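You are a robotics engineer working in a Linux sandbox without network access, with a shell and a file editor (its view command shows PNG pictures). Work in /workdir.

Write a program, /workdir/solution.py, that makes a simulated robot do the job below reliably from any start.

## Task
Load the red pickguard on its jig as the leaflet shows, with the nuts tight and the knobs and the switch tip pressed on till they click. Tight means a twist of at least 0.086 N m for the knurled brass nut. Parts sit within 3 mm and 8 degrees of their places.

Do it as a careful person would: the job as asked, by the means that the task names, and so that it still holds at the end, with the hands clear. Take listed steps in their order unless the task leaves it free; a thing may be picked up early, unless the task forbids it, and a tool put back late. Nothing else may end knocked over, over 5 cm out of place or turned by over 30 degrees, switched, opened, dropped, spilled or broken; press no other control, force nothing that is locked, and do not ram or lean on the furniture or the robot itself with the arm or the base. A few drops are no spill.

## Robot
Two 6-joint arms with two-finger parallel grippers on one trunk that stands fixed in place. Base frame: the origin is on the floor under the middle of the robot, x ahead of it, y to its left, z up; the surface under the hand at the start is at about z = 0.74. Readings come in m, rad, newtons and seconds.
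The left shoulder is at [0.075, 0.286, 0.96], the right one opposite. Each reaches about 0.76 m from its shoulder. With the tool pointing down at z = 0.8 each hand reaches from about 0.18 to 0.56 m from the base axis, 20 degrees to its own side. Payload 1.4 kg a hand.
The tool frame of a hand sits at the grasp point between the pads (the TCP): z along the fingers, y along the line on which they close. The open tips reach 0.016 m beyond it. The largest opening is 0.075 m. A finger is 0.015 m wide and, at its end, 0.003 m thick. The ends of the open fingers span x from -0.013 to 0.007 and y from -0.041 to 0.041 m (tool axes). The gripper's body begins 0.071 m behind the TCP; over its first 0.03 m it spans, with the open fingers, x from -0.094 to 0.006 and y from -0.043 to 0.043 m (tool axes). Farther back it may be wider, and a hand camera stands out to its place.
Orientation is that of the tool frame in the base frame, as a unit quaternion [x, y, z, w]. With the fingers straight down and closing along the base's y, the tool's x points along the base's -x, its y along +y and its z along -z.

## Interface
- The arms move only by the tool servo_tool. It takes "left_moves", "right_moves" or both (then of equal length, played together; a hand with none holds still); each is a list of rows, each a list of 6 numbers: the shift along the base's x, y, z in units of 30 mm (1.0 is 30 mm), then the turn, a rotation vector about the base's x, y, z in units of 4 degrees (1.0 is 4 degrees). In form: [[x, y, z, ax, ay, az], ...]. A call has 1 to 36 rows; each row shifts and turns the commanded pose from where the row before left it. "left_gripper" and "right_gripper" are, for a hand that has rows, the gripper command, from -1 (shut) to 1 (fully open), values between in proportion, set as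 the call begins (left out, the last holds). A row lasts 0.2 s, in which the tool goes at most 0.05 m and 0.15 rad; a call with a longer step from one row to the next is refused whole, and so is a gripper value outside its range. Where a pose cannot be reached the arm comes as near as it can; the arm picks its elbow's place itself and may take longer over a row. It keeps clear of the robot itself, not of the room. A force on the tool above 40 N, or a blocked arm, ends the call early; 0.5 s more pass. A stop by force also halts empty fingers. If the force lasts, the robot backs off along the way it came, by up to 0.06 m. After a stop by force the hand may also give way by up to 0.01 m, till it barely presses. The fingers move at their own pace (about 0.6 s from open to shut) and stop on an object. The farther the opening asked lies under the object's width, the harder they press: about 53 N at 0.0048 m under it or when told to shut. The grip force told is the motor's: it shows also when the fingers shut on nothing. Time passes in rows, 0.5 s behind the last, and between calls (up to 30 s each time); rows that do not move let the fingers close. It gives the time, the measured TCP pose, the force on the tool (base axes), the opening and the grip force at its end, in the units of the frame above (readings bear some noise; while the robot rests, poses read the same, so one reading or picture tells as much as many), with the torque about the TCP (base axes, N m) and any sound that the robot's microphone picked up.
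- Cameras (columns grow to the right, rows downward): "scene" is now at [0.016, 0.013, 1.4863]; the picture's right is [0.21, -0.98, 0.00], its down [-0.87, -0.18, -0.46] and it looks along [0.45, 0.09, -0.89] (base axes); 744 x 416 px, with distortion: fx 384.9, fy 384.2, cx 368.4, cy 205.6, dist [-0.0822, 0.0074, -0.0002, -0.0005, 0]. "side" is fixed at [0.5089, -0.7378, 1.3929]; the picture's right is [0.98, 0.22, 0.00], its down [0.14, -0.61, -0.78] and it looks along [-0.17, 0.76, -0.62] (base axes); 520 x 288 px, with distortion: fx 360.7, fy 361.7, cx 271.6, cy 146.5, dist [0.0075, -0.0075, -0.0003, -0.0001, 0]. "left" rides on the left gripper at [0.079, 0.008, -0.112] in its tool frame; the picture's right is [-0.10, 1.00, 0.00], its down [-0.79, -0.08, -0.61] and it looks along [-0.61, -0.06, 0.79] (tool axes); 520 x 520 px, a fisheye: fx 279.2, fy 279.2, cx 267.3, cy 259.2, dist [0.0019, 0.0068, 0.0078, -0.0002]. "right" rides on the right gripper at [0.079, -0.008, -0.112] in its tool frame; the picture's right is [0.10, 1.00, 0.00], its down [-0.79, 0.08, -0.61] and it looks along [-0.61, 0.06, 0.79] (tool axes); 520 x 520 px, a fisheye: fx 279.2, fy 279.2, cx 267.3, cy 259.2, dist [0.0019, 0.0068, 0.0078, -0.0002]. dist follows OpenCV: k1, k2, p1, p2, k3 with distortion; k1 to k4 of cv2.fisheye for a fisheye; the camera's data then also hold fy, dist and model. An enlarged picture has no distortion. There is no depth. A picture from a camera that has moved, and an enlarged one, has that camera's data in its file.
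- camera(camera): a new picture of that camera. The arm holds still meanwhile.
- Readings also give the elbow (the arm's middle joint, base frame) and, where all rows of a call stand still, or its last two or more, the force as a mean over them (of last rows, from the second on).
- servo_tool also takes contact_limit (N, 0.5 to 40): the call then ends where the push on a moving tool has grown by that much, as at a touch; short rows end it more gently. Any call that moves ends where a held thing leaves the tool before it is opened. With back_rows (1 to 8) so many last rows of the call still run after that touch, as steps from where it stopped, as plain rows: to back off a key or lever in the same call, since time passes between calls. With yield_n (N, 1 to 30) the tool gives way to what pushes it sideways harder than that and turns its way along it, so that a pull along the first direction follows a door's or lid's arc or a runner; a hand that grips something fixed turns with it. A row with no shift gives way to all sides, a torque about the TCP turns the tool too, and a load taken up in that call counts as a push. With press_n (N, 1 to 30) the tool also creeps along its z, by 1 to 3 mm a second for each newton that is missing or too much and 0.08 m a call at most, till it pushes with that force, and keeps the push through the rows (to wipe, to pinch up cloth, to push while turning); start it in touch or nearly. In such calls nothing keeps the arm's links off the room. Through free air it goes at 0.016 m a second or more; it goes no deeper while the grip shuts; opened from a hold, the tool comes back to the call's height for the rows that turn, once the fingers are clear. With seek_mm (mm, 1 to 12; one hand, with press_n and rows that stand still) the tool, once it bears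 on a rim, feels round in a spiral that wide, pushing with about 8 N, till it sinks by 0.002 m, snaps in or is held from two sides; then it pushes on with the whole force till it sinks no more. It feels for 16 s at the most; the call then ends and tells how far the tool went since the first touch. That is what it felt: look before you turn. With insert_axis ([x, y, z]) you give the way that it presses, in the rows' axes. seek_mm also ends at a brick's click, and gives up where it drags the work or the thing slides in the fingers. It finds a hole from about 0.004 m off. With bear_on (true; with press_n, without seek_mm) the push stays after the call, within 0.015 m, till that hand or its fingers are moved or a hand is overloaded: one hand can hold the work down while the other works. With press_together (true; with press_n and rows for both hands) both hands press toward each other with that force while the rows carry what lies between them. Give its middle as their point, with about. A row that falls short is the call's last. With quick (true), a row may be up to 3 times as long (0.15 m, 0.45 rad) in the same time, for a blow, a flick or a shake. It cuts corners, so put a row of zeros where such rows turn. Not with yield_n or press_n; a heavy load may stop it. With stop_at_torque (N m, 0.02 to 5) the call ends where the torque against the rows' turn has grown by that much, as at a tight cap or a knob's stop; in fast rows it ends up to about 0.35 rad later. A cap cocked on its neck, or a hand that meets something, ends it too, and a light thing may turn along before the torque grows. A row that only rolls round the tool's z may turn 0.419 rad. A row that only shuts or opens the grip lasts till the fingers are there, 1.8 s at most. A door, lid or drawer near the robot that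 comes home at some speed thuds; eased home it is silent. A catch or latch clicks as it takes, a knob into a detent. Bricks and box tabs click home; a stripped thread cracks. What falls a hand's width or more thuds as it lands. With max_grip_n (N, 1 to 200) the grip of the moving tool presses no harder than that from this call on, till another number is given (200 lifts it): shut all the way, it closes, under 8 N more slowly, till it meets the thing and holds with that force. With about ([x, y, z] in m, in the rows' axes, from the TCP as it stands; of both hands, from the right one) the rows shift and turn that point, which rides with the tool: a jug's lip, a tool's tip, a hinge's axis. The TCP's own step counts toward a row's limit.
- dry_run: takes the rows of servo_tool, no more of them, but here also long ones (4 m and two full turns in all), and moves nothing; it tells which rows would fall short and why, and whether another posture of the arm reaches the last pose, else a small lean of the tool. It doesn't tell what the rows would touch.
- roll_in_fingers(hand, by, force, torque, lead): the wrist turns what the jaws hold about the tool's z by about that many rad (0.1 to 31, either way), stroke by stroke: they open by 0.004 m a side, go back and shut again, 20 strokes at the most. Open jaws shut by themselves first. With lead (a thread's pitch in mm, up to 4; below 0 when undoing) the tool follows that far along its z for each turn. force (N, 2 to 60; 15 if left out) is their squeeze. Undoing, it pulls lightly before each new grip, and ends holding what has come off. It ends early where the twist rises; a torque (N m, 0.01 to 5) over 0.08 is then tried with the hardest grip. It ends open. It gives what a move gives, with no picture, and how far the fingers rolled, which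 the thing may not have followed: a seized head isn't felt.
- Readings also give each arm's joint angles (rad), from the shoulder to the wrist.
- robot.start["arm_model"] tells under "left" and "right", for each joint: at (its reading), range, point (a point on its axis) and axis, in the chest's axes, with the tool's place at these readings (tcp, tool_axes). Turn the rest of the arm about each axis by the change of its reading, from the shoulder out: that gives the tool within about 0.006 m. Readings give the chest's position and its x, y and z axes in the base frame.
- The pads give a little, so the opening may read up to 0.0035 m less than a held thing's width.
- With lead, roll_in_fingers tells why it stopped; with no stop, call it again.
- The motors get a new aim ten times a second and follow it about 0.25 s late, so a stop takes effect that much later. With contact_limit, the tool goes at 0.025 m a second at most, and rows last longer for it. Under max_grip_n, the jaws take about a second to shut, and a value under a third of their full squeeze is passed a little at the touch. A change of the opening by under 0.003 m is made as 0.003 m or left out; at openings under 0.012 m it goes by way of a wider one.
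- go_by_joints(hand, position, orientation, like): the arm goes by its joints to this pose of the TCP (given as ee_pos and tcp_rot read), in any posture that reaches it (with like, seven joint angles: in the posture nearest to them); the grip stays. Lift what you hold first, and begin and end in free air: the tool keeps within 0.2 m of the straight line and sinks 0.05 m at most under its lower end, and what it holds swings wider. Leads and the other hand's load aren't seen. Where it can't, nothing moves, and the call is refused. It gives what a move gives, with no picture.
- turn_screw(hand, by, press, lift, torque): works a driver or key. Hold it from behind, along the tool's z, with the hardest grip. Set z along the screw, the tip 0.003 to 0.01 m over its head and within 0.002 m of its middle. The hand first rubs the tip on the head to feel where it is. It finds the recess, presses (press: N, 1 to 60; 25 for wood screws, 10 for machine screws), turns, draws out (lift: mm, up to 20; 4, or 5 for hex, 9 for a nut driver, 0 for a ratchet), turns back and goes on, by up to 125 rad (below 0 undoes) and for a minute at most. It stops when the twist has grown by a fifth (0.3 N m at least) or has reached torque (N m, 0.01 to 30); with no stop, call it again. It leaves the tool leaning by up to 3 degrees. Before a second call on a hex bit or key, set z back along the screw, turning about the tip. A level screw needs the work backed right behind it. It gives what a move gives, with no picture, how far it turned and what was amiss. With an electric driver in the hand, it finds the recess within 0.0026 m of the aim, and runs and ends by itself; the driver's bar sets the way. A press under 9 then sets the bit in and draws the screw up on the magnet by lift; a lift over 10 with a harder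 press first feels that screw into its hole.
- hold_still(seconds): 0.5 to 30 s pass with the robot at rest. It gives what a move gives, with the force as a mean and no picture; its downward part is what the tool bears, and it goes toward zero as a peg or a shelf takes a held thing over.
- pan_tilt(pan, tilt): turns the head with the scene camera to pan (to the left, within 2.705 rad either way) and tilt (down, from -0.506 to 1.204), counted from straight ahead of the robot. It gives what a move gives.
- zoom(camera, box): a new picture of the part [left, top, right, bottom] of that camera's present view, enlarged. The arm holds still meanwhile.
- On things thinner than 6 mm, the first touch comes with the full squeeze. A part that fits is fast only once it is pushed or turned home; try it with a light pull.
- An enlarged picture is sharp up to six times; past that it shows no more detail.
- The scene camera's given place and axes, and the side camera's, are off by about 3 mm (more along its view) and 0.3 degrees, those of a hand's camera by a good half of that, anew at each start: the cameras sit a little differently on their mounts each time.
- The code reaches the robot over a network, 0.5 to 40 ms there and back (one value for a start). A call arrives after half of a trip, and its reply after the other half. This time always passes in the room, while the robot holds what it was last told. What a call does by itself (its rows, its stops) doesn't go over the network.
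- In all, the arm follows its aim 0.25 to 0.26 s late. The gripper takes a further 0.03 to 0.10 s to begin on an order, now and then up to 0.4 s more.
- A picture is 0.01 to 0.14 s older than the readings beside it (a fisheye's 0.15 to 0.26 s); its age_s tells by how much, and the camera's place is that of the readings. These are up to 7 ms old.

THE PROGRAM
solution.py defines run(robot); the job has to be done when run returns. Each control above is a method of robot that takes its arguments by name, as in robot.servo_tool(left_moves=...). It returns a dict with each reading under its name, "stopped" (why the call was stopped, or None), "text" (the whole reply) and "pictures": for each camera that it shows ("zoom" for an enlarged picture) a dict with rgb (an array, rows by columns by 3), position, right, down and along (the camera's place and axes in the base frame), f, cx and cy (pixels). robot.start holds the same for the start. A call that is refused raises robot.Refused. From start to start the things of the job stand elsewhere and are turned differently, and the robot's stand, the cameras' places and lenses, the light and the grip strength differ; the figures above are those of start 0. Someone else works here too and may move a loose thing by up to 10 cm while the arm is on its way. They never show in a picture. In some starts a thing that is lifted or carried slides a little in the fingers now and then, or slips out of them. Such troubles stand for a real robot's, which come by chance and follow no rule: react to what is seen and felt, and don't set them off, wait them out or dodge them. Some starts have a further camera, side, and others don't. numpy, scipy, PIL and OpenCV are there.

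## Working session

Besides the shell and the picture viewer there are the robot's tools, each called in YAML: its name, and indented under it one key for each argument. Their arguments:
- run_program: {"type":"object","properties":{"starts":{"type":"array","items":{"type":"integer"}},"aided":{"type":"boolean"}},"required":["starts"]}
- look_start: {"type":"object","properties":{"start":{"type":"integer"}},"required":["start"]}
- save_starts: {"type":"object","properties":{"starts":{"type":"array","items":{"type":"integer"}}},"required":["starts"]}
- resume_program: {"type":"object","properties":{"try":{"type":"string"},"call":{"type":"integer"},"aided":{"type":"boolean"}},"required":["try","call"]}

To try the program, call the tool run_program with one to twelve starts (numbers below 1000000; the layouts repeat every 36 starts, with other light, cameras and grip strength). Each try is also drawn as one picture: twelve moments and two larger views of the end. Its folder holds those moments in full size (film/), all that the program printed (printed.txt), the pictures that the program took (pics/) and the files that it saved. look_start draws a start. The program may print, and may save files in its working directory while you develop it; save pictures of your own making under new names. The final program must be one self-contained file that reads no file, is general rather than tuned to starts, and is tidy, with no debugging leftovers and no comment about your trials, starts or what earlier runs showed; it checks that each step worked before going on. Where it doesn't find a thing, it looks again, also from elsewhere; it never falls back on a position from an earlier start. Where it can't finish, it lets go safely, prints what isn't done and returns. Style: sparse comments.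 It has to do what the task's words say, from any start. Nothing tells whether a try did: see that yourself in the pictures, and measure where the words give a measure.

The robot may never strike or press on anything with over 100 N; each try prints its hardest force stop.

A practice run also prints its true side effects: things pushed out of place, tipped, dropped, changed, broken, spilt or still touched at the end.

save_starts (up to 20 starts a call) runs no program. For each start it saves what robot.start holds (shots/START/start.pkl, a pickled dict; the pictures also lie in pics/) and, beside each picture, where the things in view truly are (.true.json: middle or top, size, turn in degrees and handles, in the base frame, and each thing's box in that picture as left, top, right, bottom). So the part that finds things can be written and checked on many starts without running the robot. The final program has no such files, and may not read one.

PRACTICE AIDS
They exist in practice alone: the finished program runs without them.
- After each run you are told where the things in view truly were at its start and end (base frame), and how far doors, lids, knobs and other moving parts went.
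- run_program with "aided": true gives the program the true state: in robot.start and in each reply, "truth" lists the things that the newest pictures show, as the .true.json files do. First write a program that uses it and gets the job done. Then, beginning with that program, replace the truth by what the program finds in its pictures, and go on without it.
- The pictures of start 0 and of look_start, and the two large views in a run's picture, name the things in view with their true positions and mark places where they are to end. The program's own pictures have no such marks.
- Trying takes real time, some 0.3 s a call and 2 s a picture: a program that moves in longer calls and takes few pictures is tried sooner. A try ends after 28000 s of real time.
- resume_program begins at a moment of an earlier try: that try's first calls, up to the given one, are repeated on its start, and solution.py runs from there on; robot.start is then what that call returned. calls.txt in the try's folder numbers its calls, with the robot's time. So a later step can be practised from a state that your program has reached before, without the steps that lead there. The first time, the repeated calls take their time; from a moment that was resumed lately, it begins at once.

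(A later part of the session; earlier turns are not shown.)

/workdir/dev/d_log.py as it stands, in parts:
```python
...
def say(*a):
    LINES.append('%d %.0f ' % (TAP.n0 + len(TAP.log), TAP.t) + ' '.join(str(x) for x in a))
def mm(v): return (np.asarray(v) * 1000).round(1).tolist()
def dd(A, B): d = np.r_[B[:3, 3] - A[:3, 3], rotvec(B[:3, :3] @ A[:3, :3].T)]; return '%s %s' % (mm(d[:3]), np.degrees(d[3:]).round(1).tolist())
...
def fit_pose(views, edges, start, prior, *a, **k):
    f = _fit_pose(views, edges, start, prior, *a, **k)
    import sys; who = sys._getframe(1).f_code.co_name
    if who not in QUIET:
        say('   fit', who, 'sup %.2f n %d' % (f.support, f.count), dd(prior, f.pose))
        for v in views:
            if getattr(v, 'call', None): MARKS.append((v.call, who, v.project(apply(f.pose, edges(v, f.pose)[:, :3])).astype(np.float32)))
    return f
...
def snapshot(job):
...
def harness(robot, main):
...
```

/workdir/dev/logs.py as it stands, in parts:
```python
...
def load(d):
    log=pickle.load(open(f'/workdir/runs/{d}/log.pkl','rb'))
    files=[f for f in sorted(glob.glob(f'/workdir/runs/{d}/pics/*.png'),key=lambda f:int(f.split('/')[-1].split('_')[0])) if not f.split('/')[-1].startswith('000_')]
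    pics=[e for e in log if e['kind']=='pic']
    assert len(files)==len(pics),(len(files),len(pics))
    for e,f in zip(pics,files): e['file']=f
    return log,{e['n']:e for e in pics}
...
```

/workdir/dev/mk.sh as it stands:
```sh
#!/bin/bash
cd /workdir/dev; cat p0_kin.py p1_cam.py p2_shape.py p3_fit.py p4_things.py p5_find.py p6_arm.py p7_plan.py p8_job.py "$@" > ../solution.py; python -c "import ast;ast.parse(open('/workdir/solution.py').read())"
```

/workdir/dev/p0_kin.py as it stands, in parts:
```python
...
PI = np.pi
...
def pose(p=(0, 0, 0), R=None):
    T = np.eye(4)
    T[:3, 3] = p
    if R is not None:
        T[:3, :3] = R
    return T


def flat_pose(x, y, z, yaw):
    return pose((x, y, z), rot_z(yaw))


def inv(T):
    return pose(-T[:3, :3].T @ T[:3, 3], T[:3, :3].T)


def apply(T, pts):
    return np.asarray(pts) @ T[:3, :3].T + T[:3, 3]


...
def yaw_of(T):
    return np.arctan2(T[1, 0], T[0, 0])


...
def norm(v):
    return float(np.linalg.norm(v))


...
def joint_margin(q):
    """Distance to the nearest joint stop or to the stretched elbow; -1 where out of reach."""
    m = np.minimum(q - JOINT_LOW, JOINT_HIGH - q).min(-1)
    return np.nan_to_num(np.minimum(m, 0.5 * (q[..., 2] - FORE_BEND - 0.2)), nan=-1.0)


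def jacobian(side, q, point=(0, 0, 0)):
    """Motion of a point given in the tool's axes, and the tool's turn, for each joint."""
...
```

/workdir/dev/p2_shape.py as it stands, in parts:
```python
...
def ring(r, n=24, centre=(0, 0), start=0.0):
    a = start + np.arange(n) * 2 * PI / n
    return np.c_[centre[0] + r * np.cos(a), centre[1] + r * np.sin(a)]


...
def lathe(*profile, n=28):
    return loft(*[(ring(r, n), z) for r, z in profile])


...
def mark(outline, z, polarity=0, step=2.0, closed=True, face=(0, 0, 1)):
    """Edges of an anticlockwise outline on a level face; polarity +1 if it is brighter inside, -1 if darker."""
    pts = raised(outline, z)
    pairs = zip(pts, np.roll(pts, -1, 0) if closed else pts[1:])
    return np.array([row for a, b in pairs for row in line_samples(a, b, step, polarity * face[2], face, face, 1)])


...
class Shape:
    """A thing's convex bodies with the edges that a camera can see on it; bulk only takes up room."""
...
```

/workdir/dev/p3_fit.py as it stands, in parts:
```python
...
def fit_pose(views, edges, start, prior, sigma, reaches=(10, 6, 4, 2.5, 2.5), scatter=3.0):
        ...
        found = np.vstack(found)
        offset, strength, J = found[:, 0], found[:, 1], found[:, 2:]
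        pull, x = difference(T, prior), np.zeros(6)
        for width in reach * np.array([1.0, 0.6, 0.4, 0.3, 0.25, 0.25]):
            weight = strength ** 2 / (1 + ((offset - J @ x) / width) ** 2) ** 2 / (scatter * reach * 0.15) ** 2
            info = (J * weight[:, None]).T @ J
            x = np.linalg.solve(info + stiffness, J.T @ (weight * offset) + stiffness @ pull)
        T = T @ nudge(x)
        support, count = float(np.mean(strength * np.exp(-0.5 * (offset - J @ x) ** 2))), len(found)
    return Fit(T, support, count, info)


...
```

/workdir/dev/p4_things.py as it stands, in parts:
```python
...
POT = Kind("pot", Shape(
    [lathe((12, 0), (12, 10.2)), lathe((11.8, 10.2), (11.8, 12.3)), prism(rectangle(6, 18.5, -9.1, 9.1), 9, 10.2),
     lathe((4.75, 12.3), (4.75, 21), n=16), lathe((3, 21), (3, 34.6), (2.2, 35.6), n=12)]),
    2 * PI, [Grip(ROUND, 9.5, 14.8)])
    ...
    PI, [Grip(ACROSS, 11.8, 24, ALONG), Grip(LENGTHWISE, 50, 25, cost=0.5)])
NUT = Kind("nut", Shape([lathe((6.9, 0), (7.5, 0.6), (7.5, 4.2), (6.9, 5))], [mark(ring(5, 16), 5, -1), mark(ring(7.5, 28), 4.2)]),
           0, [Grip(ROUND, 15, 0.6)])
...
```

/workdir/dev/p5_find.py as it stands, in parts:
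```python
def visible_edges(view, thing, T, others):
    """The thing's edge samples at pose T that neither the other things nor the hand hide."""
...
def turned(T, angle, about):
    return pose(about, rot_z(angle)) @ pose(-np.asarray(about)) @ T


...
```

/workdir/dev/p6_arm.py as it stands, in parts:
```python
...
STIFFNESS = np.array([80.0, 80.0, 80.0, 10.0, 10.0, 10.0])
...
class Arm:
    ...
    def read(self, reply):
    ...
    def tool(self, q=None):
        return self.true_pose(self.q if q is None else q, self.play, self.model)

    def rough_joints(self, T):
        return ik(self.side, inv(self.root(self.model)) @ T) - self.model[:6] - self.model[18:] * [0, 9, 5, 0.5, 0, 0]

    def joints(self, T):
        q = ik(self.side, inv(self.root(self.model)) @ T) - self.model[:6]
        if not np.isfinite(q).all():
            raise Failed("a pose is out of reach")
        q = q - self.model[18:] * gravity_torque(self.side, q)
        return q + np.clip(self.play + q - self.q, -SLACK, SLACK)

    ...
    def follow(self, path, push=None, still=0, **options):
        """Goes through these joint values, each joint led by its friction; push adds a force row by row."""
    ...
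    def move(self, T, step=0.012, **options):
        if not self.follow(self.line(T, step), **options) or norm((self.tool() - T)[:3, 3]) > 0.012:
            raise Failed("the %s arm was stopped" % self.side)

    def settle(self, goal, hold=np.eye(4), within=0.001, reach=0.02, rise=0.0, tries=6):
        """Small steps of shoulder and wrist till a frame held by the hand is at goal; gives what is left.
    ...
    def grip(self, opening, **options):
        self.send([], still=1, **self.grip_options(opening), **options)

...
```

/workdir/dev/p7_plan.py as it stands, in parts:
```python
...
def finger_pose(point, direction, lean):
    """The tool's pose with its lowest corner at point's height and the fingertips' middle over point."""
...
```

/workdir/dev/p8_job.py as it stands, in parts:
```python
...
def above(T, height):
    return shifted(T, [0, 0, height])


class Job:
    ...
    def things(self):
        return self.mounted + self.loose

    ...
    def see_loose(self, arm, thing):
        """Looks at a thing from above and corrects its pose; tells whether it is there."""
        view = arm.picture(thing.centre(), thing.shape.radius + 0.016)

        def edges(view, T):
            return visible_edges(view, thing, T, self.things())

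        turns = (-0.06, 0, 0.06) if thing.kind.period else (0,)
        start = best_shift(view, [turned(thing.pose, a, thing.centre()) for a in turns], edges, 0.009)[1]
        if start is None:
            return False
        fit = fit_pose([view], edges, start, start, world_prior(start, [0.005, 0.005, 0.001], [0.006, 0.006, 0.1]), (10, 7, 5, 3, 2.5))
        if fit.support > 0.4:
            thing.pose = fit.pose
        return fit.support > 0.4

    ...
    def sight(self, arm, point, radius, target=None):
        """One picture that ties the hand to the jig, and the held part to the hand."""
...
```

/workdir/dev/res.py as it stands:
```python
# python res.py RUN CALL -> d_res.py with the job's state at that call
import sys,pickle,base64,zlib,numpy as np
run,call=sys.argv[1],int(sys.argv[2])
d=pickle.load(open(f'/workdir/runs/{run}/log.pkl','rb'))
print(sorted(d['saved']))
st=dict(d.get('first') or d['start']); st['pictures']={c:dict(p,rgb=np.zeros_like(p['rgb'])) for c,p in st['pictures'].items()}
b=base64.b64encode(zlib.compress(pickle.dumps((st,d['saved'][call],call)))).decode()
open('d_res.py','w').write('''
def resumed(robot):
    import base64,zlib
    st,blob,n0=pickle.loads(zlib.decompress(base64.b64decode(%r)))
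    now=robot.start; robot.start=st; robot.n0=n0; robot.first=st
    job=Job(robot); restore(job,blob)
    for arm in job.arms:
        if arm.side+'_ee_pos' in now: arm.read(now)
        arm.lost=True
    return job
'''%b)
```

View /workdir/pics/a.png

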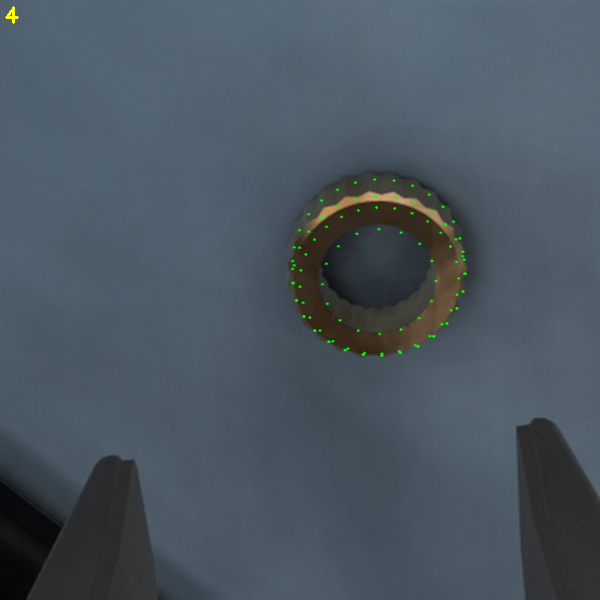

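```bash
cd /workdir/dev; python - <<'E'
s=open('p3_fit.py').read()
s=s.replace("""        support, count = float(np.mean(strength * np.exp(-0.5 * (offset - J @ x) ** 2))), len(found)
""","""        fair = np.maximum(1.0, 0.00025 * np.linalg.norm(J[:, :3], axis=1))
        support, count = float(np.mean(strength * np.exp(-0.5 * ((offset - J @ x) / fair) ** 2))), len(found)
""")
open('p3_fit.py','w').write(s)
s=open('p8_job.py').read()
s=s.replace("""        if fit.support > 0.4:
            thing.pose = fit.pose
        return fit.support > 0.4""","""        if fit.support > 0.25:
            thing.pose = fit.pose
        return fit.support > 0.25""")
open('p8_job.py','w').write(s)
s=open('p4_things.py').read()
s=s.replace("""Shape([lathe((6.9, 0), (7.5, 0.6), (7.5, 4.2), (6.9, 5))], [mark(ring(5, 16), 5, -1), mark(ring(7.5, 28), 4.2)])""","""Shape([lathe((7.5, 0), (7.5, 4.4), (7.0, 5))], [mark(ring(4.9, 16), 5), mark(ring(7.0, 28), 5)])""")
open('p4_things.py','w').write(s)
E
./mk.sh d_log.py d_spy.py d_truth.py d_res.py d_x3.py; cat ba_part.py | head -70
```

```text
import sys
from logs import *
from mont import mont
from t2 import truth
np.set_printoptions(precision=2,suppress=True,linewidth=200)
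def poles(p): return (np.arange(6)-2.5)*p
def coil(hl=42,hw=10.5,hs=27,he=4,z1=2.4,wl=64,ww=13,z2=15.5,tl=66,tw=15,z3=17.8,z4=18.6,pr=2.5,pp=10.4,hx=38,hr=1.3):
    return Shape([prism(tapered(hl,hw,hs,he),0,z1),prism(stadium(wl,ww),z1,z2),prism(stadium(tl,tw),z2,z3)],[mark(ring(pr,10,(x,0)),z4,1) for x in poles(pp)])
def cover(L=70,W=19,z1=17.2,c=0.8,z2=18,pr=2.6,pp=10.4):
    return Shape([loft((stadium(L,W),0),(stadium(L,W),z1),(stadium(L-2*c,W-2*c),z2))],[mark(ring(pr,10,(x,0)),z2,-1) for x in poles(pp)]+[mark(stadium(L-c,W-c),(z1+z2)/2,1)[:0]])
def cover(L=70,W=19,z2=17.7,pr=2.6,pp=10.4,z3=18):
    return Shape([prism(stadium(L,W),0,z2)],[mark(ring(pr,10,(x,0)),z3,-1) for x in poles(pp)])
def pot(r=12,z1=9,z2=10.4,z3=12,r3=11.8,tx=18,tw=9,br=4.7,z4=21.5,sr=3,z5=35.3,sr2=2.2,z6=36):
    return Shape([lathe((r,0),(r,z2)),lathe((r3,z2),(r3,z3)),prism(rectangle(6,tx,-tw,tw),z1,z2),lathe((br,z3),(br,z4),n=16),lathe((sr,z4),(sr,z5),(sr2,z6),n=12)])
def nut(r=7.5,z1=4.3,r2=6.8,z2=5,hr=4.9,z0=0.6,r0=6.9):
    return Shape([lathe((r0,0),(r,z0),(r,z1),(r2,z2))],[mark(ring(hr,16),z2,-1)])
def knob(r=9.5,z1=16.5,r2=8.3,z2=18,r3=4,z3=18.9):
    return Shape([lathe((r,0),(r,z1),(r2,z2),(r3,z3))],[mark(ring(r,28),z1,0)])
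def switch(z0=5,gl=40,gw=12,z1=20,sl=39,sw=11,z2=29,pl=50,pw=12,z3=30.2,bl=6,bw=3,z4=37,r=1.4,z5=45,z6=46):
    return Shape([prism(box(gl,gw),z0,z1),prism(box(sl,sw),z1,z2),prism(box(pl,pw),z2,z3),prism(box(bl,bw),z3,z4),lathe((r,z4),(r,z5),(0.5,z6),n=10)])
def tip(r=5.5,z1=11.5,r2=4.3,z2=13.6,r3=2,z3=14.6,hr=2.2):
    return Shape([lathe((r,0),(r,z1),(r2,z2),(r3,z3),n=20)],[mark(ring(hr,10),0,-1,face=(0,0,-1))],step=1.5)
def vis(sh,v,T): return sh.edges[sh.shown(apply(inv(T),v.T[:3,3]))]
def search(sh,v,Ts,cell=4,span=45):
    best=(0,)
    for N in Ts:
        sc=cv2.GaussianBlur(shift_scores(v,N,vis(sh,v,N),cell,span),(0,0),0.7); i,j=np.unravel_index(sc.argmax(),sc.shape)
        if sc[i,j]>best[0]:
            u=v.project(N[:3,3]); a=unit(np.r_[(u-v.c)/v.f,1]); b=unit(np.r_[(u+np.array([j-span,i-span])*cell-v.c)/v.f,1])
            best=(sc[i,j],v.T@pose(R=rot(np.cross(a,b)))@inv(v.T)@N)
    return best[1]
def ba(fn,views,Ts,fixed,iters=5,sig=(.03,.03,.03,.06,.06,.5)):
    import inspect
    G={k:p.default for k,p in inspect.signature(fn).parameters.items()}; keys=list(G); g0=np.array([G[k] for k in keys],float); g=g0.copy(); P=list(Ts); Ts=list(Ts)
    for it in range(iters):
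        sh=fn(*g); dS=[fn(*(g+d*1e-3)).edges[:,:3] for d in np.eye(len(g))]; H=np.eye(len(g))*2.0
        for k in fixed: H[keys.index(k),keys.index(k)]=1e6
        b=H@(g0-g); res=[]
        for n,v in enumerate(views):
            f=fit_pose([v],lambda v,T:vis(sh,v,T),Ts[n],P[n],sig,(16,12,8,6) if it==0 else (6,4) if it<3 else (3,3)); T=Ts[n]=f.pose
            k=sh.shown(apply(inv(T),v.T[:3,3])); S=sh.edges[k]; C=inv(v.T)@T; uv,nr=image_edges(v,C,S)
            off,st=find_edges(v,uv,nr,S[:,6],[10,7,5,3,3,3,3,3][it]); st=st*v.inside(uv,4)
            Jp=[((v.pixels(apply(C@nudge(d),S[:,:3]))-uv)*nr).sum(1)/1e-5 for d in np.eye(6)*1e-5]
            Jg=[((v.pixels(apply(C,s[k]))-uv)*nr).sum(1)/1e-3 for s in dS]
            w=st/(1+(off/[5,3,2,1,1,1,1,1][it])**2); A=np.column_stack([off]+Jp+Jg)*w[:,None]; res+=list(abs(off))
            A=np.vstack([A,np.c_[np.zeros(6),np.diag(2/np.array(sig)),np.zeros((6,len(g)))]])
            Q=np.linalg.qr(A[:,1:7])[0]; A=A-Q@(Q.T@A); H+=A[:,7:].T@A[:,7:]; b+=A[:,7:].T@A[:,0]
        g=g+np.linalg.solve(H,b)
    sd=np.sqrt(np.diag(np.linalg.inv(H)))
    print(fn.__name__,'med',round(np.median(res),2),', '.join(f'{k}={x:.2f}'+('?' if s>0.3 else '') for k,x,s in zip(keys,g,sd)))
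    return fn(*g),Ts
def crop(v,T,sh,size=330):
    S=vis(sh,v,T); u=v.project(apply(T,S[:,:3])); c=(u.min(0)+u.max(0))/2; h=(u.max(0)-u.min(0)).max()/2+12; k=size/2/h
    M=np.array([[k,0,size/2-k*c[0]],[0,k,size/2-k*c[1]]]); im=cv2.warpAffine(v.rgb[:,:,::-1],M,(size,size),flags=cv2.INTER_CUBIC)
    for p in u@M[:,:2].T+M[:,2]: cv2.circle(im,(int(p[0]*16),int(p[1]*16)),14,(0,255,0),-1,cv2.LINE_AA,4)
    return im
if __name__=='__main__':
    log,P=load('006_start6'); log,Q=load('009_start15'); ims=[]
    jobs=[(coil,[P[n] for n in (6,9,12)],(0.46,-0.121),[29],['hl']),(cover,[P[n] for n in (16,19,22)],(0.314,-0.289),[105],['L']),(pot,[P[n] for n in (26,29,32)],(0.384,-0.293),[117,-63,27,-153],['r']),
      (nut,[P[n] for n in (36,39,42)],(0.384,-0.215),[0],['r']),(knob,[P[n] for n in (46,49,52)],(0.418,-0.232),[0],['r']),(switch,[Q[n] for n in (4,7,10,13,16,19)],(0.345,0.292),None,['pl']),(tip,[Q[n] for n in (22,25,28,31,34,37)],(0.327,0.207),range(0,360,15),['r'])]
    for fn,es,xy,yaws,fixed in jobs:
        if len(sys.argv)>1 and fn.__name__ not in sys.argv: continue
        if yaws is None: yaws=[t['yaw'] for t in truth(15) if 'switch' in t['name']]
        sh=fn(); vs=[view(e) for e in es]; rest=pose((0,0,0.0055),rot_y(PI/2))@pose((0,0,-0.007)) if fn is tip else np.eye(4)
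        Ts=[search(sh,v,[flat_pose(*xy,0.74+dz,np.radians(a+da))@rest for a in yaws for da in ((-5,0,5) if len(yaws)<5 else (0,)) for dz in (-0.01,0,0.01,0.02)],span=30 if fn in(nut,knob) else 40) for v in vs]
        sh,Ts=ba(fn,vs,Ts,fixed,6,(.03,.03,.03,.06,.06,.06 if fn in (nut,knob) else 0.2) if fn is not tip else (.02,.02,.02,.2,.06,.06))
        ims+=[crop(v,T,sh,310) for v,T in zip(vs,Ts)]
    mont(ims,6)
```

resume_program:
  try: "017_start10"
  call: 491
  aided: true

```text
start 10: the program ran to its end; ended at 851 s after 47 calls; force stops 0; side effects: none; picture: runs/019_start10/film.png
truly, at the start (base frame, m): red pickguard middle [0.425, 0.381, 0.763], turned -80.0 degrees; bare single coil middle [0.681, -0.147, 0.749], turned 119.0 degrees; cream coil cover middle [0.349, -0.023, 0.749], turned -91.0 degrees; new potentiometer middle [0.235, 0.182, 0.758], turned -163.0 degrees; bare single coil middle [0.533, -0.027, 0.749], turned 140.0 degrees; cream coil cover middle [0.479, -0.181, 0.749], turned -115.0 degrees; new potentiometer middle [0.384, -0.244, 0.758], turned -165.0 degrees; bare single coil middle [0.42, -0.051, 0.749], turned -86.0 degrees; cream coil cover middle [0.326, -0.167, 0.749], turned 3.0 degrees; new potentiometer middle [0.361, -0.091, 0.758], turned -169.0 degrees; green blade switch middle [0.225, 0.262, 0.763], turned 119.0 degrees; knurled brass nut middle [0.23, 0.0, 0.742], turned 102.0 degrees; chrome dome knob middle [0.237, -0.245, 0.749], turned -85.0 degrees; knurled brass nut middle [0.238, -0.201, 0.742], turned 57.0 degrees; chrome dome knob middle [0.577, -0.119, 0.749], turned -116.0 degrees; knurled brass nut middle [0.312, -0.11, 0.742], turned 170.0 degrees
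truly, at the end (base frame, m): red pickguard middle [0.423, 0.135, 0.78], turned -90.0 degrees; bare single coil middle [0.385, 0.17, 0.771], turned 80.0 degrees; cream coil cover middle [0.446, 0.17, 0.774], turned 90.0 degrees; new potentiometer middle [0.386, 0.093, 0.78], turned -90.0 degrees; cream coil cover middle [0.386, 0.17, 0.774], turned -100.0 degrees; new potentiometer middle [0.304, 0.061, 0.784], turned 157.0 degrees; cream coil cover middle [0.505, 0.17, 0.774], turned -90.0 degrees; new potentiometer middle [0.341, 0.083, 0.78], turned -90.0 degrees; green blade switch middle [0.437, 0.077, 0.769], turned 39.0 degrees; knurled brass nut middle [0.23, 0.0, 0.742], turned 102.0 degrees; chrome dome knob middle [0.237, -0.245, 0.749], turned -85.0 degrees; knurled brass nut middle [0.238, -0.201, 0.742], turned 57.0 degrees; chrome dome knob middle [0.577, -0.119, 0.749], turned -116.0 degrees; knurled brass nut middle [0.308, 0.059, 0.787], turned -128.0 degrees; chrome dome knob middle [0.212, -0.106, 0.749], turned 29.0 degrees; cream switch tip middle [0.234, 0.314, 0.746], turned -79.0 degrees
538 851 real 177 cpu 2
```

```bash
cd /workdir/dev; cut -c1-420 ../runs/019_start10/trace.txt | grep -v "fit_mounted\|see_held"; python - <<'E'
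import pickle
d=pickle.load(open('/workdir/runs/019_start10/log.pkl','rb'))
print([i+1 for i,(n,k,r) in enumerate(d['log']) if r['pictures']])
for n,k,r in d['log']:
    if n=='roll_in_fingers': print(r['text'][:900]); print()
E
python fake.py 019_start10 4 400 4 16 33 36 41 43 45 47
```

```text
491 0 [('nut', [229.9, 0.0, 740.0]), ('knob', [236.9, -245.0, 740.0]), ('nut', [237.9, -201.0, 740.0]), ('knob', [576.9, -119.0, 740.0]), ('nut', [311.9, -110.0, 740.0])]
491 0 PICK nut left [311.9, -110.0, 740.0] w 15.0 lean -0 final
495 684    fit see_loose sup 0.52 n 76 [0.3, 0.2, 0.3] [-0.0, -0.0, 0.0]
496 686    move (1) [2.9, -4.6, 3.1] [-1.0, -0.4, -0.1]
497 686    move (1) [-0.0, -1.9, -0.9] [-0.4, -0.4, 0.1]
498 687    settle (1) err 0.6 at [0.0, -0.6, -0.7] [-0.1, -0.6, 0.1]
499 688    grip (1) 14.6
500 690    move (1) [0.8, -1.5, 3.0] [-0.3, -0.1, 0.0]
503 696    move (1) [-0.9, -1.3, 0.4] [-0.5, -0.2, -0.2]
504 696    fit refit sup 0.45 n 38 [0.4, 0.2, -0.0] [-0.0, 0.0, -0.0]
504 696    sight (1) part-point [0.6, -0.4, 10.1] 4.8
505 696    settle (1) err 0.1 at [1.4, -1.3, 4.0] [-0.5, -0.7, -0.2]
507 697    fit refit sup 0.38 n 33 [0.1, 0.1, -0.0] [0.0, -0.0, 0.0]
507 697    sight (2) part-point [1.4, -1.1, 3.8] 4.8
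515 703    settle (8) err 0.7 at [0.1, -0.3, 1.9] [-0.8, -1.0, -0.2]
517 705    feel True -0.3,1.2,-1.0 -0.0,-1.1,-2.8 [-0.8, -0.7, -0.2]
518 706    descend (1) above -0.1 F [-0.4, -0.3, 0.4]
519 706    sight (1) part-point [-0.2, -0.7, 1.3] 4.8
524 710    feel False 1.1,-1.0,-0.9 0.5,-0.7,-0.8 0.6,-0.7,-0.9 0.9,-1.0,-1.1 1.0,-1.1,-1.0 [-0.9, -0.9, -0.2]
526 711    sight (2) part-point [0.8, -1.0, -1.2] 4.7
530 714    feel False 0.7,-1.0,1.6 0.6,-0.8,1.7 0.9,-1.3,1.6 0.4,-1.2,1.5 [-0.6, -0.7, -0.3]
532 714    sight (2) part-point [0.6, -1.2, -1.4] 4.7
532 714 q [-773.6  651.  1700.7  826.1  -26.3  -48.4]
533 787 ! roll_in_fingers fingers rolled: 6.283 | strokes: 5
533 787 tool [3.2, -4.6, 0.7] [0.5, 0.3, 2.9]
534 787    sight (1) 
534 787    fit main sup 0.40 n 64 [-0.1, -0.0, -1.8] [-0.0, -0.0, 0.0]
534 787 nut [0.5, -1.2, -3.2] [-0.8, -0.8, -0.3]
535 819 ! roll_in_fingers fingers rolled: 6.283 | strokes: 4
535 819 tool [5.9, 3.1, -0.6] [0.3, 0.5, 4.0]
536 819    sight (1) 
536 819    fit main sup 0.41 n 46 [0.0, 0.0, 0.1] [-0.0, 0.0, 0.0]
536 819 nut [0.5, -1.2, -3.1] [-0.8, -0.8, -0.3]
537 851 ! roll_in_fingers fingers rolled: 6.283 | strokes: 4
537 851 tool [6.8, -0.3, -1.6] [-0.2, 0.1, 5.3]
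538 851    sight (1) 
538 851    fit main sup 0.36 n 61 [-0.0, -0.1, -1.4] [0.0, 0.0, -0.0]
538 851 nut [0.5, -1.3, -4.5] [-0.7, -0.8, -0.3]
538 851 real 177 cpu 2
[4, 10, 13, 16, 28, 35, 41, 43, 45, 47]
time: 786.6
left_ee_pos: [0.3077, 0.0557, 0.8039]
left_tcp_rot: [0.372, 0.927, 0.001, -0.036]
left_ft_force: [-0.7, 1.4, -0.1]
left_mean force: [-1.06, 0.41, 0.44]
left_moment: [-0.01, -0.03, 0.01]
left_width: 0.0749
left_grip_force: 0.1
left_joint angles: [0.764, 0.689, 0.0, 1.632, 0.888, 1.545, 0.002]
left_elbow: [0.1949, 0.17, 1.1638]
right_ee_pos: [-0.0324, -0.5611, 0.9947]
right_tcp_rot: [0.814, 0.581, -0.002, 0.002]
right_ft_force: [0.6, -0.3, 0.1]
right_mean force: [-0.11, -0.27, 0.18]
right_moment: [0.0, -0.04, -0.01]
right_width: 0.019
right_grip_force: 0.0
right_joint angles: [-1.909, 0.183, 0.0, 1.566, 1.388, 1.571, -0.007]
right_elbow: [0.037, -0.3641, 1.22]
chest position: [0.0001, 0.0, 0.96]
chest axes: [[1.0, 0.0, 0.0], [0.0, 1.0, 0.0], [0.0, 0.0, 1.0]]
head pan, tilt: [0.122, 1.051]
fingers rolled: 6.283
strokes: 5

time: 819.3
left_ee_pos: [0.3115, 0.0626, 0.8036]
left_tcp_rot: [0.362, 0.932, -0.003, -0.036]
left_ft_force: [0.2, 0.2, -0.4]
left_mean force: [-0.98, 0.53, 0.32]
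left_moment: [0.02, 0.03, 0.0]
left_width: 0.0234
left_grip_force: 0.2
left_joint angles: [0.742, 0.681, 0.0, 1.648, 0.88, 1.539, -0.002]
left_elbow: [0.197, 0.174, 1.1651]
right_ee_pos: [-0.0324, -0.5611, 0.9948]
right_tcp_rot: [0.814, 0.581, -0.002, 0.002]
right_ft_force: [-0.5, -0.1, -0.1]
right_mean force: [-0.16, -0.05, -0.06]
right_moment: [0.0, 0.01, 0.0]
right_width: 0.019
right_grip_force: 0.1
right_joint angles: [-1.909, 0.183, 0.0, 1.566, 1.388, 1.571, -0.007]
right_elbow: [0.037, -0.3641, 1.22]
chest position: [0.0001, 0.0, 0.96]
chest axes: [[1.0, 0.0, 0.0], [0.0, 1.0, 0.0], [0.0, 0.0, 1.0]]
head pan, tilt: [0.122, 1.051]
fingers rolled: 6.283
strokes: 4

time: 851.0
left_ee_pos: [0.3121, 0.0587, 0.8025]
left_tcp_rot: [0.354, 0.935, -0.006, -0.032]
left_ft_force: [-0.8, -0.2, -0.3]
left_mean force: [-0.61, 0.48, -0.08]
left_moment: [0.0, 0.02, 0.03]
left_width: 0.0242
left_grip_force: 0.0
left_joint angles: [0.745, 0.684, 0.0, 1.644, 0.869, 1.538, 0.021]
left_elbow: [0.197, 0.1731, 1.165]
right_ee_pos: [-0.0324, -0.5611, 0.9948]
right_tcp_rot: [0.814, 0.581, -0.002, 0.002]
right_ft_force: [0.5, -0.7, 0.1]
right_mean force: [0.02, -0.19, 0.04]
right_moment: [0.02, 0.01, -0.01]
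right_width: 0.019
right_grip_force: 0.1
right_joint angles: [-1.909, 0.183, 0.0, 1.566, 1.388, 1.571, -0.007]
right_elbow: [0.037, -0.3641, 1.22]
chest position: [0.0001, 0.0, 0.96]
chest axes: [[1.0, 0.0, 0.0], [0.0, 1.0, 0.0], [0.0, 0.0, 1.0]]
head pan, tilt: [0.122, 1.051]
fingers rolled: 6.283
strokes: 4
```

View /workdir/pics/a.png

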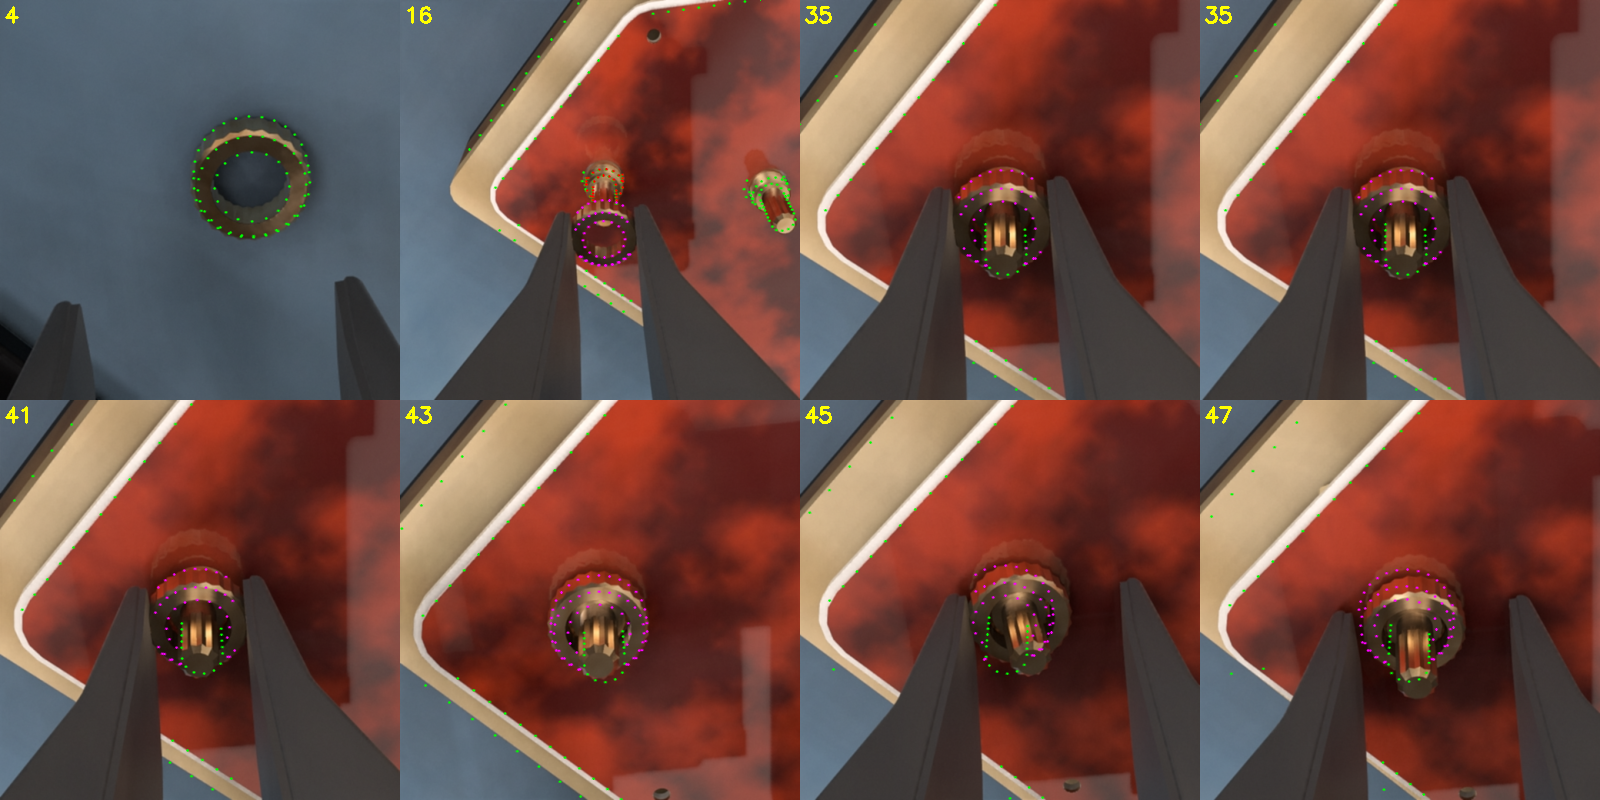

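```bash
cd /workdir/dev; python res.py 019_start10 532
cat > d_x4.py <<'E'
def swing(arm,T,axis,angle,force,step=0.14,**o):
    n=int(abs(angle)/step)+2; sp=np.ones(n); sp[[0,-1]]=0.4
    path=[arm.joints(turned(T,a,axis)) for a in angle*np.cumsum(sp)/sp.sum()]
    point=apply(inv(T),axis)
    push=np.array([jacobian(arm.side,q,point).T@np.r_[0,0,-force,0,0,0]/STIFFNESS*min(1,(i+1)/3) for i,q in enumerate(path)]) if force else None
    ok=arm.follow(path,push,still=3,**o); G=turned(T,angle,axis)
    say('swing',ok,'%.2f'%angle,dd(G,arm.tool()),'M',arm.reply[arm.side+'_moment'],'F',arm.reply[arm.side+'_mean force'],'w',mm(arm.width),arm.reply[arm.side+'_grip_force'])
def room(arm,T,axis,sign):
    a=sign*np.arange(1,90)*0.05
    m=joint_margin(arm.rough_joints(np.array([turned(T,x,axis) for x in a])))
    return a[max(0,np.argmax(np.r_[m,-1]<0.06)-1)]
def main(robot):
    job=resumed(robot); arm=job.active; nut=job.load
    pot=min((t for t in job.mounted if t.kind is POT),key=lambda t:norm(t.pose[:2,3]-nut.pose[:2,3]))
    axis=apply(pot.pose,[0,0,0.02]); level=job.jig.pose[2,3]+0.0073
    T=arm.tool(); a=room(arm,T,axis,-1)
    swing(arm,T,axis,a,4.0,max_grip_n=15)
    job.load=None; job.loose.remove(nut)
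    for i in range(14):
        arm.follow([arm.q]); arm.grip(0.027)
        base=finger_pose(np.r_[axis[:2],level+0.003],yaw_of(arm.tool())+PI/2+PI,0.0)
        if base[:3,0]@arm.tool()[:3,0]<0: base=turned(base,PI,axis)
        arm.move(base,still=2)
        view=job.sight(arm,axis,0.04)
        f=fit_pose([view],lambda v,T:visible_edges(v,nut,T,job.things()),nut.pose,flat_pose(*axis[:2],nut.pose[2,3],0),[0.0004,0.0004,0.003,0.01,0.01,0.01],(12,8,5,3)); nut.pose=f.pose
        say('NUT',mm(nut.pose[:3,3]-np.r_[axis[:2],level]),[ (t['name'][-3:],t['centre'],t['yaw']) for t in robot.truth if norm(np.subtract(t['centre'][:2],axis[:2]))<0.01])
        snapshot(job)
        a=room(arm,base,axis,1); swing(arm,base,axis,a,0); T=above(turned(base,a,axis),-0.002)
        arm.settle(T,np.eye(4),0.001,0.0)
        arm.grip(0,max_grip_n=15)
        T=above(T,(arm.tool()-T)[2,3]); swing(arm,T,axis,room(arm,T,axis,-1),4.0)
        if abs(arm.reply[arm.side+'_moment'][2])>0.16: break
    snapshot(job); job.sight(arm,axis,0.04)
def run(robot): harness(robot,main)
E
./mk.sh d_log.py d_spy.py d_truth.py d_res.py d_x4.py
```

```text
[532]
```

resume_program:
  try: "019_start10"
  call: 532
  aided: true

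```text
start 10: the program ran to its end; ended at 945 s after 107 calls; force stops 0; side effects: guard plate is still touched; guard nut2 is still touched; picture: runs/020_start10/film.png
truly, at the start (base frame, m): red pickguard middle [0.425, 0.381, 0.763], turned -80.0 degrees; bare single coil middle [0.681, -0.147, 0.749], turned 119.0 degrees; cream coil cover middle [0.349, -0.023, 0.749], turned -91.0 degrees; new potentiometer middle [0.235, 0.182, 0.758], turned -163.0 degrees; bare single coil middle [0.533, -0.027, 0.749], turned 140.0 degrees; cream coil cover middle [0.479, -0.181, 0.749], turned -115.0 degrees; new potentiometer middle [0.384, -0.244, 0.758], turned -165.0 degrees; bare single coil middle [0.42, -0.051, 0.749], turned -86.0 degrees; cream coil cover middle [0.326, -0.167, 0.749], turned 3.0 degrees; new potentiometer middle [0.361, -0.091, 0.758], turned -169.0 degrees; green blade switch middle [0.225, 0.262, 0.763], turned 119.0 degrees; knurled brass nut middle [0.23, 0.0, 0.742], turned 102.0 degrees; chrome dome knob middle [0.237, -0.245, 0.749], turned -85.0 degrees; knurled brass nut middle [0.238, -0.201, 0.742], turned 57.0 degrees; chrome dome knob middle [0.577, -0.119, 0.749], turned -116.0 degrees; knurled brass nut middle [0.312, -0.11, 0.742], turned 170.0 degrees
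truly, at the end (base frame, m): red pickguard middle [0.423, 0.133, 0.777], turned -90.0 degrees; bare single coil middle [0.385, 0.169, 0.771], turned 80.0 degrees; cream coil cover middle [0.446, 0.168, 0.774], turned 89.0 degrees; new potentiometer middle [0.385, 0.092, 0.78], turned -90.0 degrees; cream coil cover middle [0.386, 0.169, 0.774], turned -101.0 degrees; new potentiometer middle [0.305, 0.057, 0.78], turned -94.0 degrees; cream coil cover middle [0.506, 0.168, 0.774], turned -91.0 degrees; new potentiometer middle [0.34, 0.082, 0.78], turned -90.0 degrees; green blade switch middle [0.437, 0.076, 0.769], turned 40.0 degrees; knurled brass nut middle [0.23, 0.0, 0.742], turned 102.0 degrees; chrome dome knob middle [0.237, -0.245, 0.749], turned -85.0 degrees; knurled brass nut middle [0.238, -0.201, 0.742], turned 57.0 degrees; chrome dome knob middle [0.577, -0.119, 0.749], turned -116.0 degrees; knurled brass nut middle [0.306, 0.06, 0.781], turned -161.0 degrees; chrome dome knob middle [0.212, -0.106, 0.749], turned 29.0 degrees; cream switch tip middle [0.234, 0.314, 0.746], turned -79.0 degrees
    try: main(TAP)
         ~~~~^^^^^
  File "solution.py", line 1495, in main
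    T=above(T,(arm.tool()-T)[2,3]); swing(arm,T,axis,room(arm,T,axis,-1),4.0)
                                    ~~~~~^^^^^^^^^^^^^^^^^^^^^^^^^^^^^^^^^^^^
  File "solution.py", line 1471, in swing
    say('swing',ok,'%.2f'%angle,dd(G,arm.tool()),'M',arm.reply[arm.side+'_moment'],'F',arm.reply[arm.side+'_mean force'],'w',mm(arm.width),arm.reply[arm.side+'_grip_force'])
                                                                                       ~~~~~~~~~^^^^^^^^^^^^^^^^^^^^^^^^
KeyError: 'left_mean force'

639 945 real 287 cpu 2
```

```bash
cd /workdir/dev; cut -c1-260 ../runs/020_start10/trace.txt | grep -v "fit \|move\|sight\|grip (" | head -70; python - <<'E'
import pickle,subprocess
d=pickle.load(open('/workdir/runs/020_start10/log.pkl','rb'))
p=[str(i+1) for i,(n,k,r) in enumerate(d['log']) if r['pictures']]
subprocess.run(['python','fake.py','020_start10','4','400']+p[:12])
print(d['log'][-1][2]['text'][-700:])
E
```

```text
534 723 swing True -2.05 [2.2, -2.4, -0.2] [-0.4, -0.3, -0.0] M [0.02, -0.03, 0.03] F [1.13, -0.77, 2.37] w 14.8 17.4
538 726 NUT [0.1, -0.4, 5.6] [('ter', [0.305, 0.057, 0.78], -93.0), ('nut', [0.305, 0.06, 0.785], 139.0)]
539 734 swing True 4.20 [0.9, -0.6, -0.3] [-0.3, -0.2, 0.1] M [0.0, 0.02, 0.0] F [0.42, -0.15, -0.13] w 26.8 0.1
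540 734    settle (1) err 0.8 at [0.7, -0.4, 0.9] [-0.2, -0.1, 0.1]
542 744 swing True -4.20 [-0.2, -1.7, -0.7] [-0.0, -0.0, 0.1] M [-0.05, 0.03, 0.01] F [0.38, -0.62, 4.2] w 15.3 10.3
546 746 NUT [0.0, -0.0, 5.5] [('ter', [0.305, 0.056, 0.78], -92.0), ('nut', [0.305, 0.06, 0.785], -99.0)]
547 754 swing True 4.20 [0.6, 0.5, 0.2] [-0.3, -0.3, 0.1] M [-0.02, -0.02, -0.03] F [0.78, -0.37, -0.25] w 27.3 0.1
550 756    settle (3) err 0.9 at [-0.9, 0.2, 0.2] [-0.5, 0.1, 0.2]
552 766 swing True -4.20 [-1.1, -0.6, -0.4] [-0.1, -0.2, -0.1] M [0.01, 0.01, -0.02] F [0.31, -0.82, 3.51] w 14.3 11.2
556 768 NUT [0.1, -0.1, 5.2] [('ter', [0.305, 0.057, 0.78], -93.0), ('nut', [0.305, 0.06, 0.784], 19.0)]
557 776 swing True 4.20 [0.5, 0.9, -0.5] [-0.2, -0.2, 0.3] M [-0.03, -0.01, -0.02] F [0.41, -0.52, -0.34] w 27.3 0.0
559 778    settle (2) err 0.5 at [-0.0, -0.5, 0.5] [-0.7, -0.4, 0.2]
561 787 swing True -4.20 [-0.1, -1.0, -0.8] [0.1, -0.0, -0.0] M [0.04, 0.02, 0.04] F [0.39, -1.0, 3.38] w 14.3 9.9
565 790 NUT [0.1, -0.2, 4.8] [('ter', [0.305, 0.056, 0.78], -92.0), ('nut', [0.305, 0.06, 0.784], 155.0)]
566 798 swing True 4.20 [0.9, 1.1, 0.5] [-0.1, -0.2, 0.3] M [-0.01, -0.04, -0.01] F [0.87, -0.16, -0.34] w 27.3 0.0
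568 799    settle (2) err 0.9 at [0.1, -0.9, 0.6] [-0.6, 0.1, 0.3]
570 808 swing True -4.20 [-1.0, -1.0, -0.6] [0.2, -0.1, -0.1] M [0.02, -0.02, 0.05] F [0.38, -0.66, 2.37] w 14.6 9.6
574 811 NUT [0.2, -0.2, 4.1] [('ter', [0.305, 0.057, 0.78], -94.0), ('nut', [0.306, 0.06, 0.783], -71.0)]
575 819 swing True 4.20 [0.9, -0.5, -0.7] [-0.1, -0.2, 0.3] M [-0.05, -0.03, 0.01] F [0.78, -0.65, -0.56] w 27.6 0.0
576 820    settle (1) err 0.5 at [0.4, -0.3, 0.8] [-0.1, -0.1, 0.3]
578 829 swing True -4.20 [-1.0, -1.3, -0.5] [0.4, 0.3, 0.1] M [0.03, -0.06, 0.06] F [-0.2, -0.82, 4.33] w 14.3 9.1
582 832 NUT [0.2, -0.2, 3.5] [('ter', [0.305, 0.057, 0.78], -93.0), ('nut', [0.305, 0.06, 0.783], 65.0)]
583 840 swing True 4.20 [1.1, 0.8, 0.9] [-0.2, -0.2, 0.4] M [0.01, 0.0, 0.0] F [0.69, -0.44, -0.82] w 27.3 0.0
589 844    settle (6) err 1.1 at [0.6, -1.0, 0.8] [-0.6, 0.0, 0.4]
591 853 swing True -4.20 [-1.9, -1.4, -0.2] [0.2, 0.3, -0.0] M [0.02, -0.04, 0.0] F [-0.06, -1.15, 2.62] w 14.3 15.1
595 856 NUT [0.2, -0.2, 3.1] [('ter', [0.305, 0.057, 0.78], -93.0), ('nut', [0.306, 0.06, 0.782], -160.0)]
596 864 swing True 4.20 [-0.1, -1.4, 0.0] [-0.1, -0.1, 0.0] M [-0.02, 0.02, -0.01] F [0.84, -0.42, -0.31] w 27.3 0.1
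602 868    settle (6) err 1.0 at [0.1, -1.0, 0.9] [0.4, -0.3, -0.1]
604 877 swing True -4.20 [-0.6, -1.2, -0.4] [0.2, 0.2, 0.1] M [-0.01, -0.02, 0.08] F [0.2, -0.53, 2.33] w 14.3 9.7
608 880 NUT [0.1, -0.1, 3.0] [('ter', [0.305, 0.056, 0.78], -91.0), ('nut', [0.305, 0.06, 0.782], -23.0)]
609 888 swing True 4.20 [1.1, 0.7, 0.5] [-0.2, -0.3, 0.2] M [0.01, 0.03, -0.01] F [0.95, -0.55, -0.34] w 27.3 0.0
615 892    settle (6) err 1.0 at [0.7, -0.7, 0.4] [-0.6, 0.1, 0.2]
617 902 swing True -4.20 [-2.0, -1.2, -0.7] [0.2, 0.6, -0.1] M [0.01, 0.0, 0.05] F [-0.46, -0.97, 3.54] w 14.3 11.7
621 904 NUT [0.2, -0.1, 1.9] [('ter', [0.305, 0.057, 0.78], -93.0), ('nut', [0.305, 0.06, 0.781], 110.0)]
622 912 swing True 4.20 [1.0, 0.6, 0.6] [-0.1, -0.2, 0.4] M [0.02, 0.01, -0.02] F [0.98, -0.48, -0.33] w 27.3 0.0
628 916    settle (6) err 1.1 at [0.8, -0.8, 1.3] [-0.3, 0.1, 0.4]
630 926 swing True -4.20 [-0.5, -0.6, -0.5] [0.3, 0.1, 0.4] M [0.03, 0.02, 0.05] F [0.61, -0.85, 2.77] w 14.3 12.3
634 928 NUT [0.0, 0.0, 1.1] [('ter', [0.305, 0.057, 0.78], -94.0), ('nut', [0.306, 0.06, 0.781], -114.0)]
635 936 swing True 4.15 [0.0, 1.0, -0.9] [-0.1, -0.2, 0.1] M [0.01, 0.05, -0.03] F [0.62, -0.37, -0.17] w 27.3 0.1
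637 938    settle (2) err 0.6 at [0.4, -0.4, 0.5] [-0.6, -0.4, 0.1]
639 945 ! servo_tool stopped in row 24 (left hand): the held thing left the tool; the commanded pose is now the measured one
639 945 CRASH Traceback (most recent call last):
  File "solution.py", line 1403, in harness
    try: main(TAP)
         ~~~~^^^^^
  File "solution.py", line 1495, in main
    T=above(T,(arm.tool()-T)[2,3]); swing(arm,T,axis,room(arm,T,axis,-1),4.0)
                                    ~~~~~^^^^^^^^^^^^^^^^^^^^^^^^^^^^^^^^^^^^
  File "solution.py", line 1471, in swing
    say('swing',ok,'%.2f'%angle,dd(G,arm.tool()),'M',arm.reply[arm.side+'_moment'],'F',arm.reply[arm.side+'_mean force'],'w',mm(arm.width),arm.reply[arm.side+'_grip_force'])
                                                                                       ~~~~~~~~~^^^^^^^^^^^^^^^^^^^^^^^^
KeyError: 'left_mean force'

639 945 real 287 cpu 2
joint angles: [0.878, 0.583, 0.0, 1.822, 0.717, 1.501, -0.956]
left_elbow: [0.1661, 0.173, 1.1799]
right_ee_pos: [-0.0324, -0.5615, 0.995]
right_tcp_rot: [0.814, 0.581, -0.003, 0.002]
right_ft_force: [-0.1, -0.7, 0.5]
right_moment: [0.02, -0.04, -0.02]
right_width: 0.019
right_grip_force: 0.0
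right_joint angles: [-1.909, 0.182, 0.0, 1.566, 1.388, 1.571, -0.007]
right_elbow: [0.0369, -0.364, 1.2201]
left joints allow a turn about the tool's z of: [1.047, -3.142]
chest position: [0.0001, 0.0, 0.96]
chest axes: [[1.0, 0.0, 0.0], [0.0, 1.0, 0.0], [0.0, 0.0, 1.0]]
head pan, tilt: [0.122, 1.051]
stopped in row 24 (left hand): the held thing left the tool; the commanded pose is now the measured one
```

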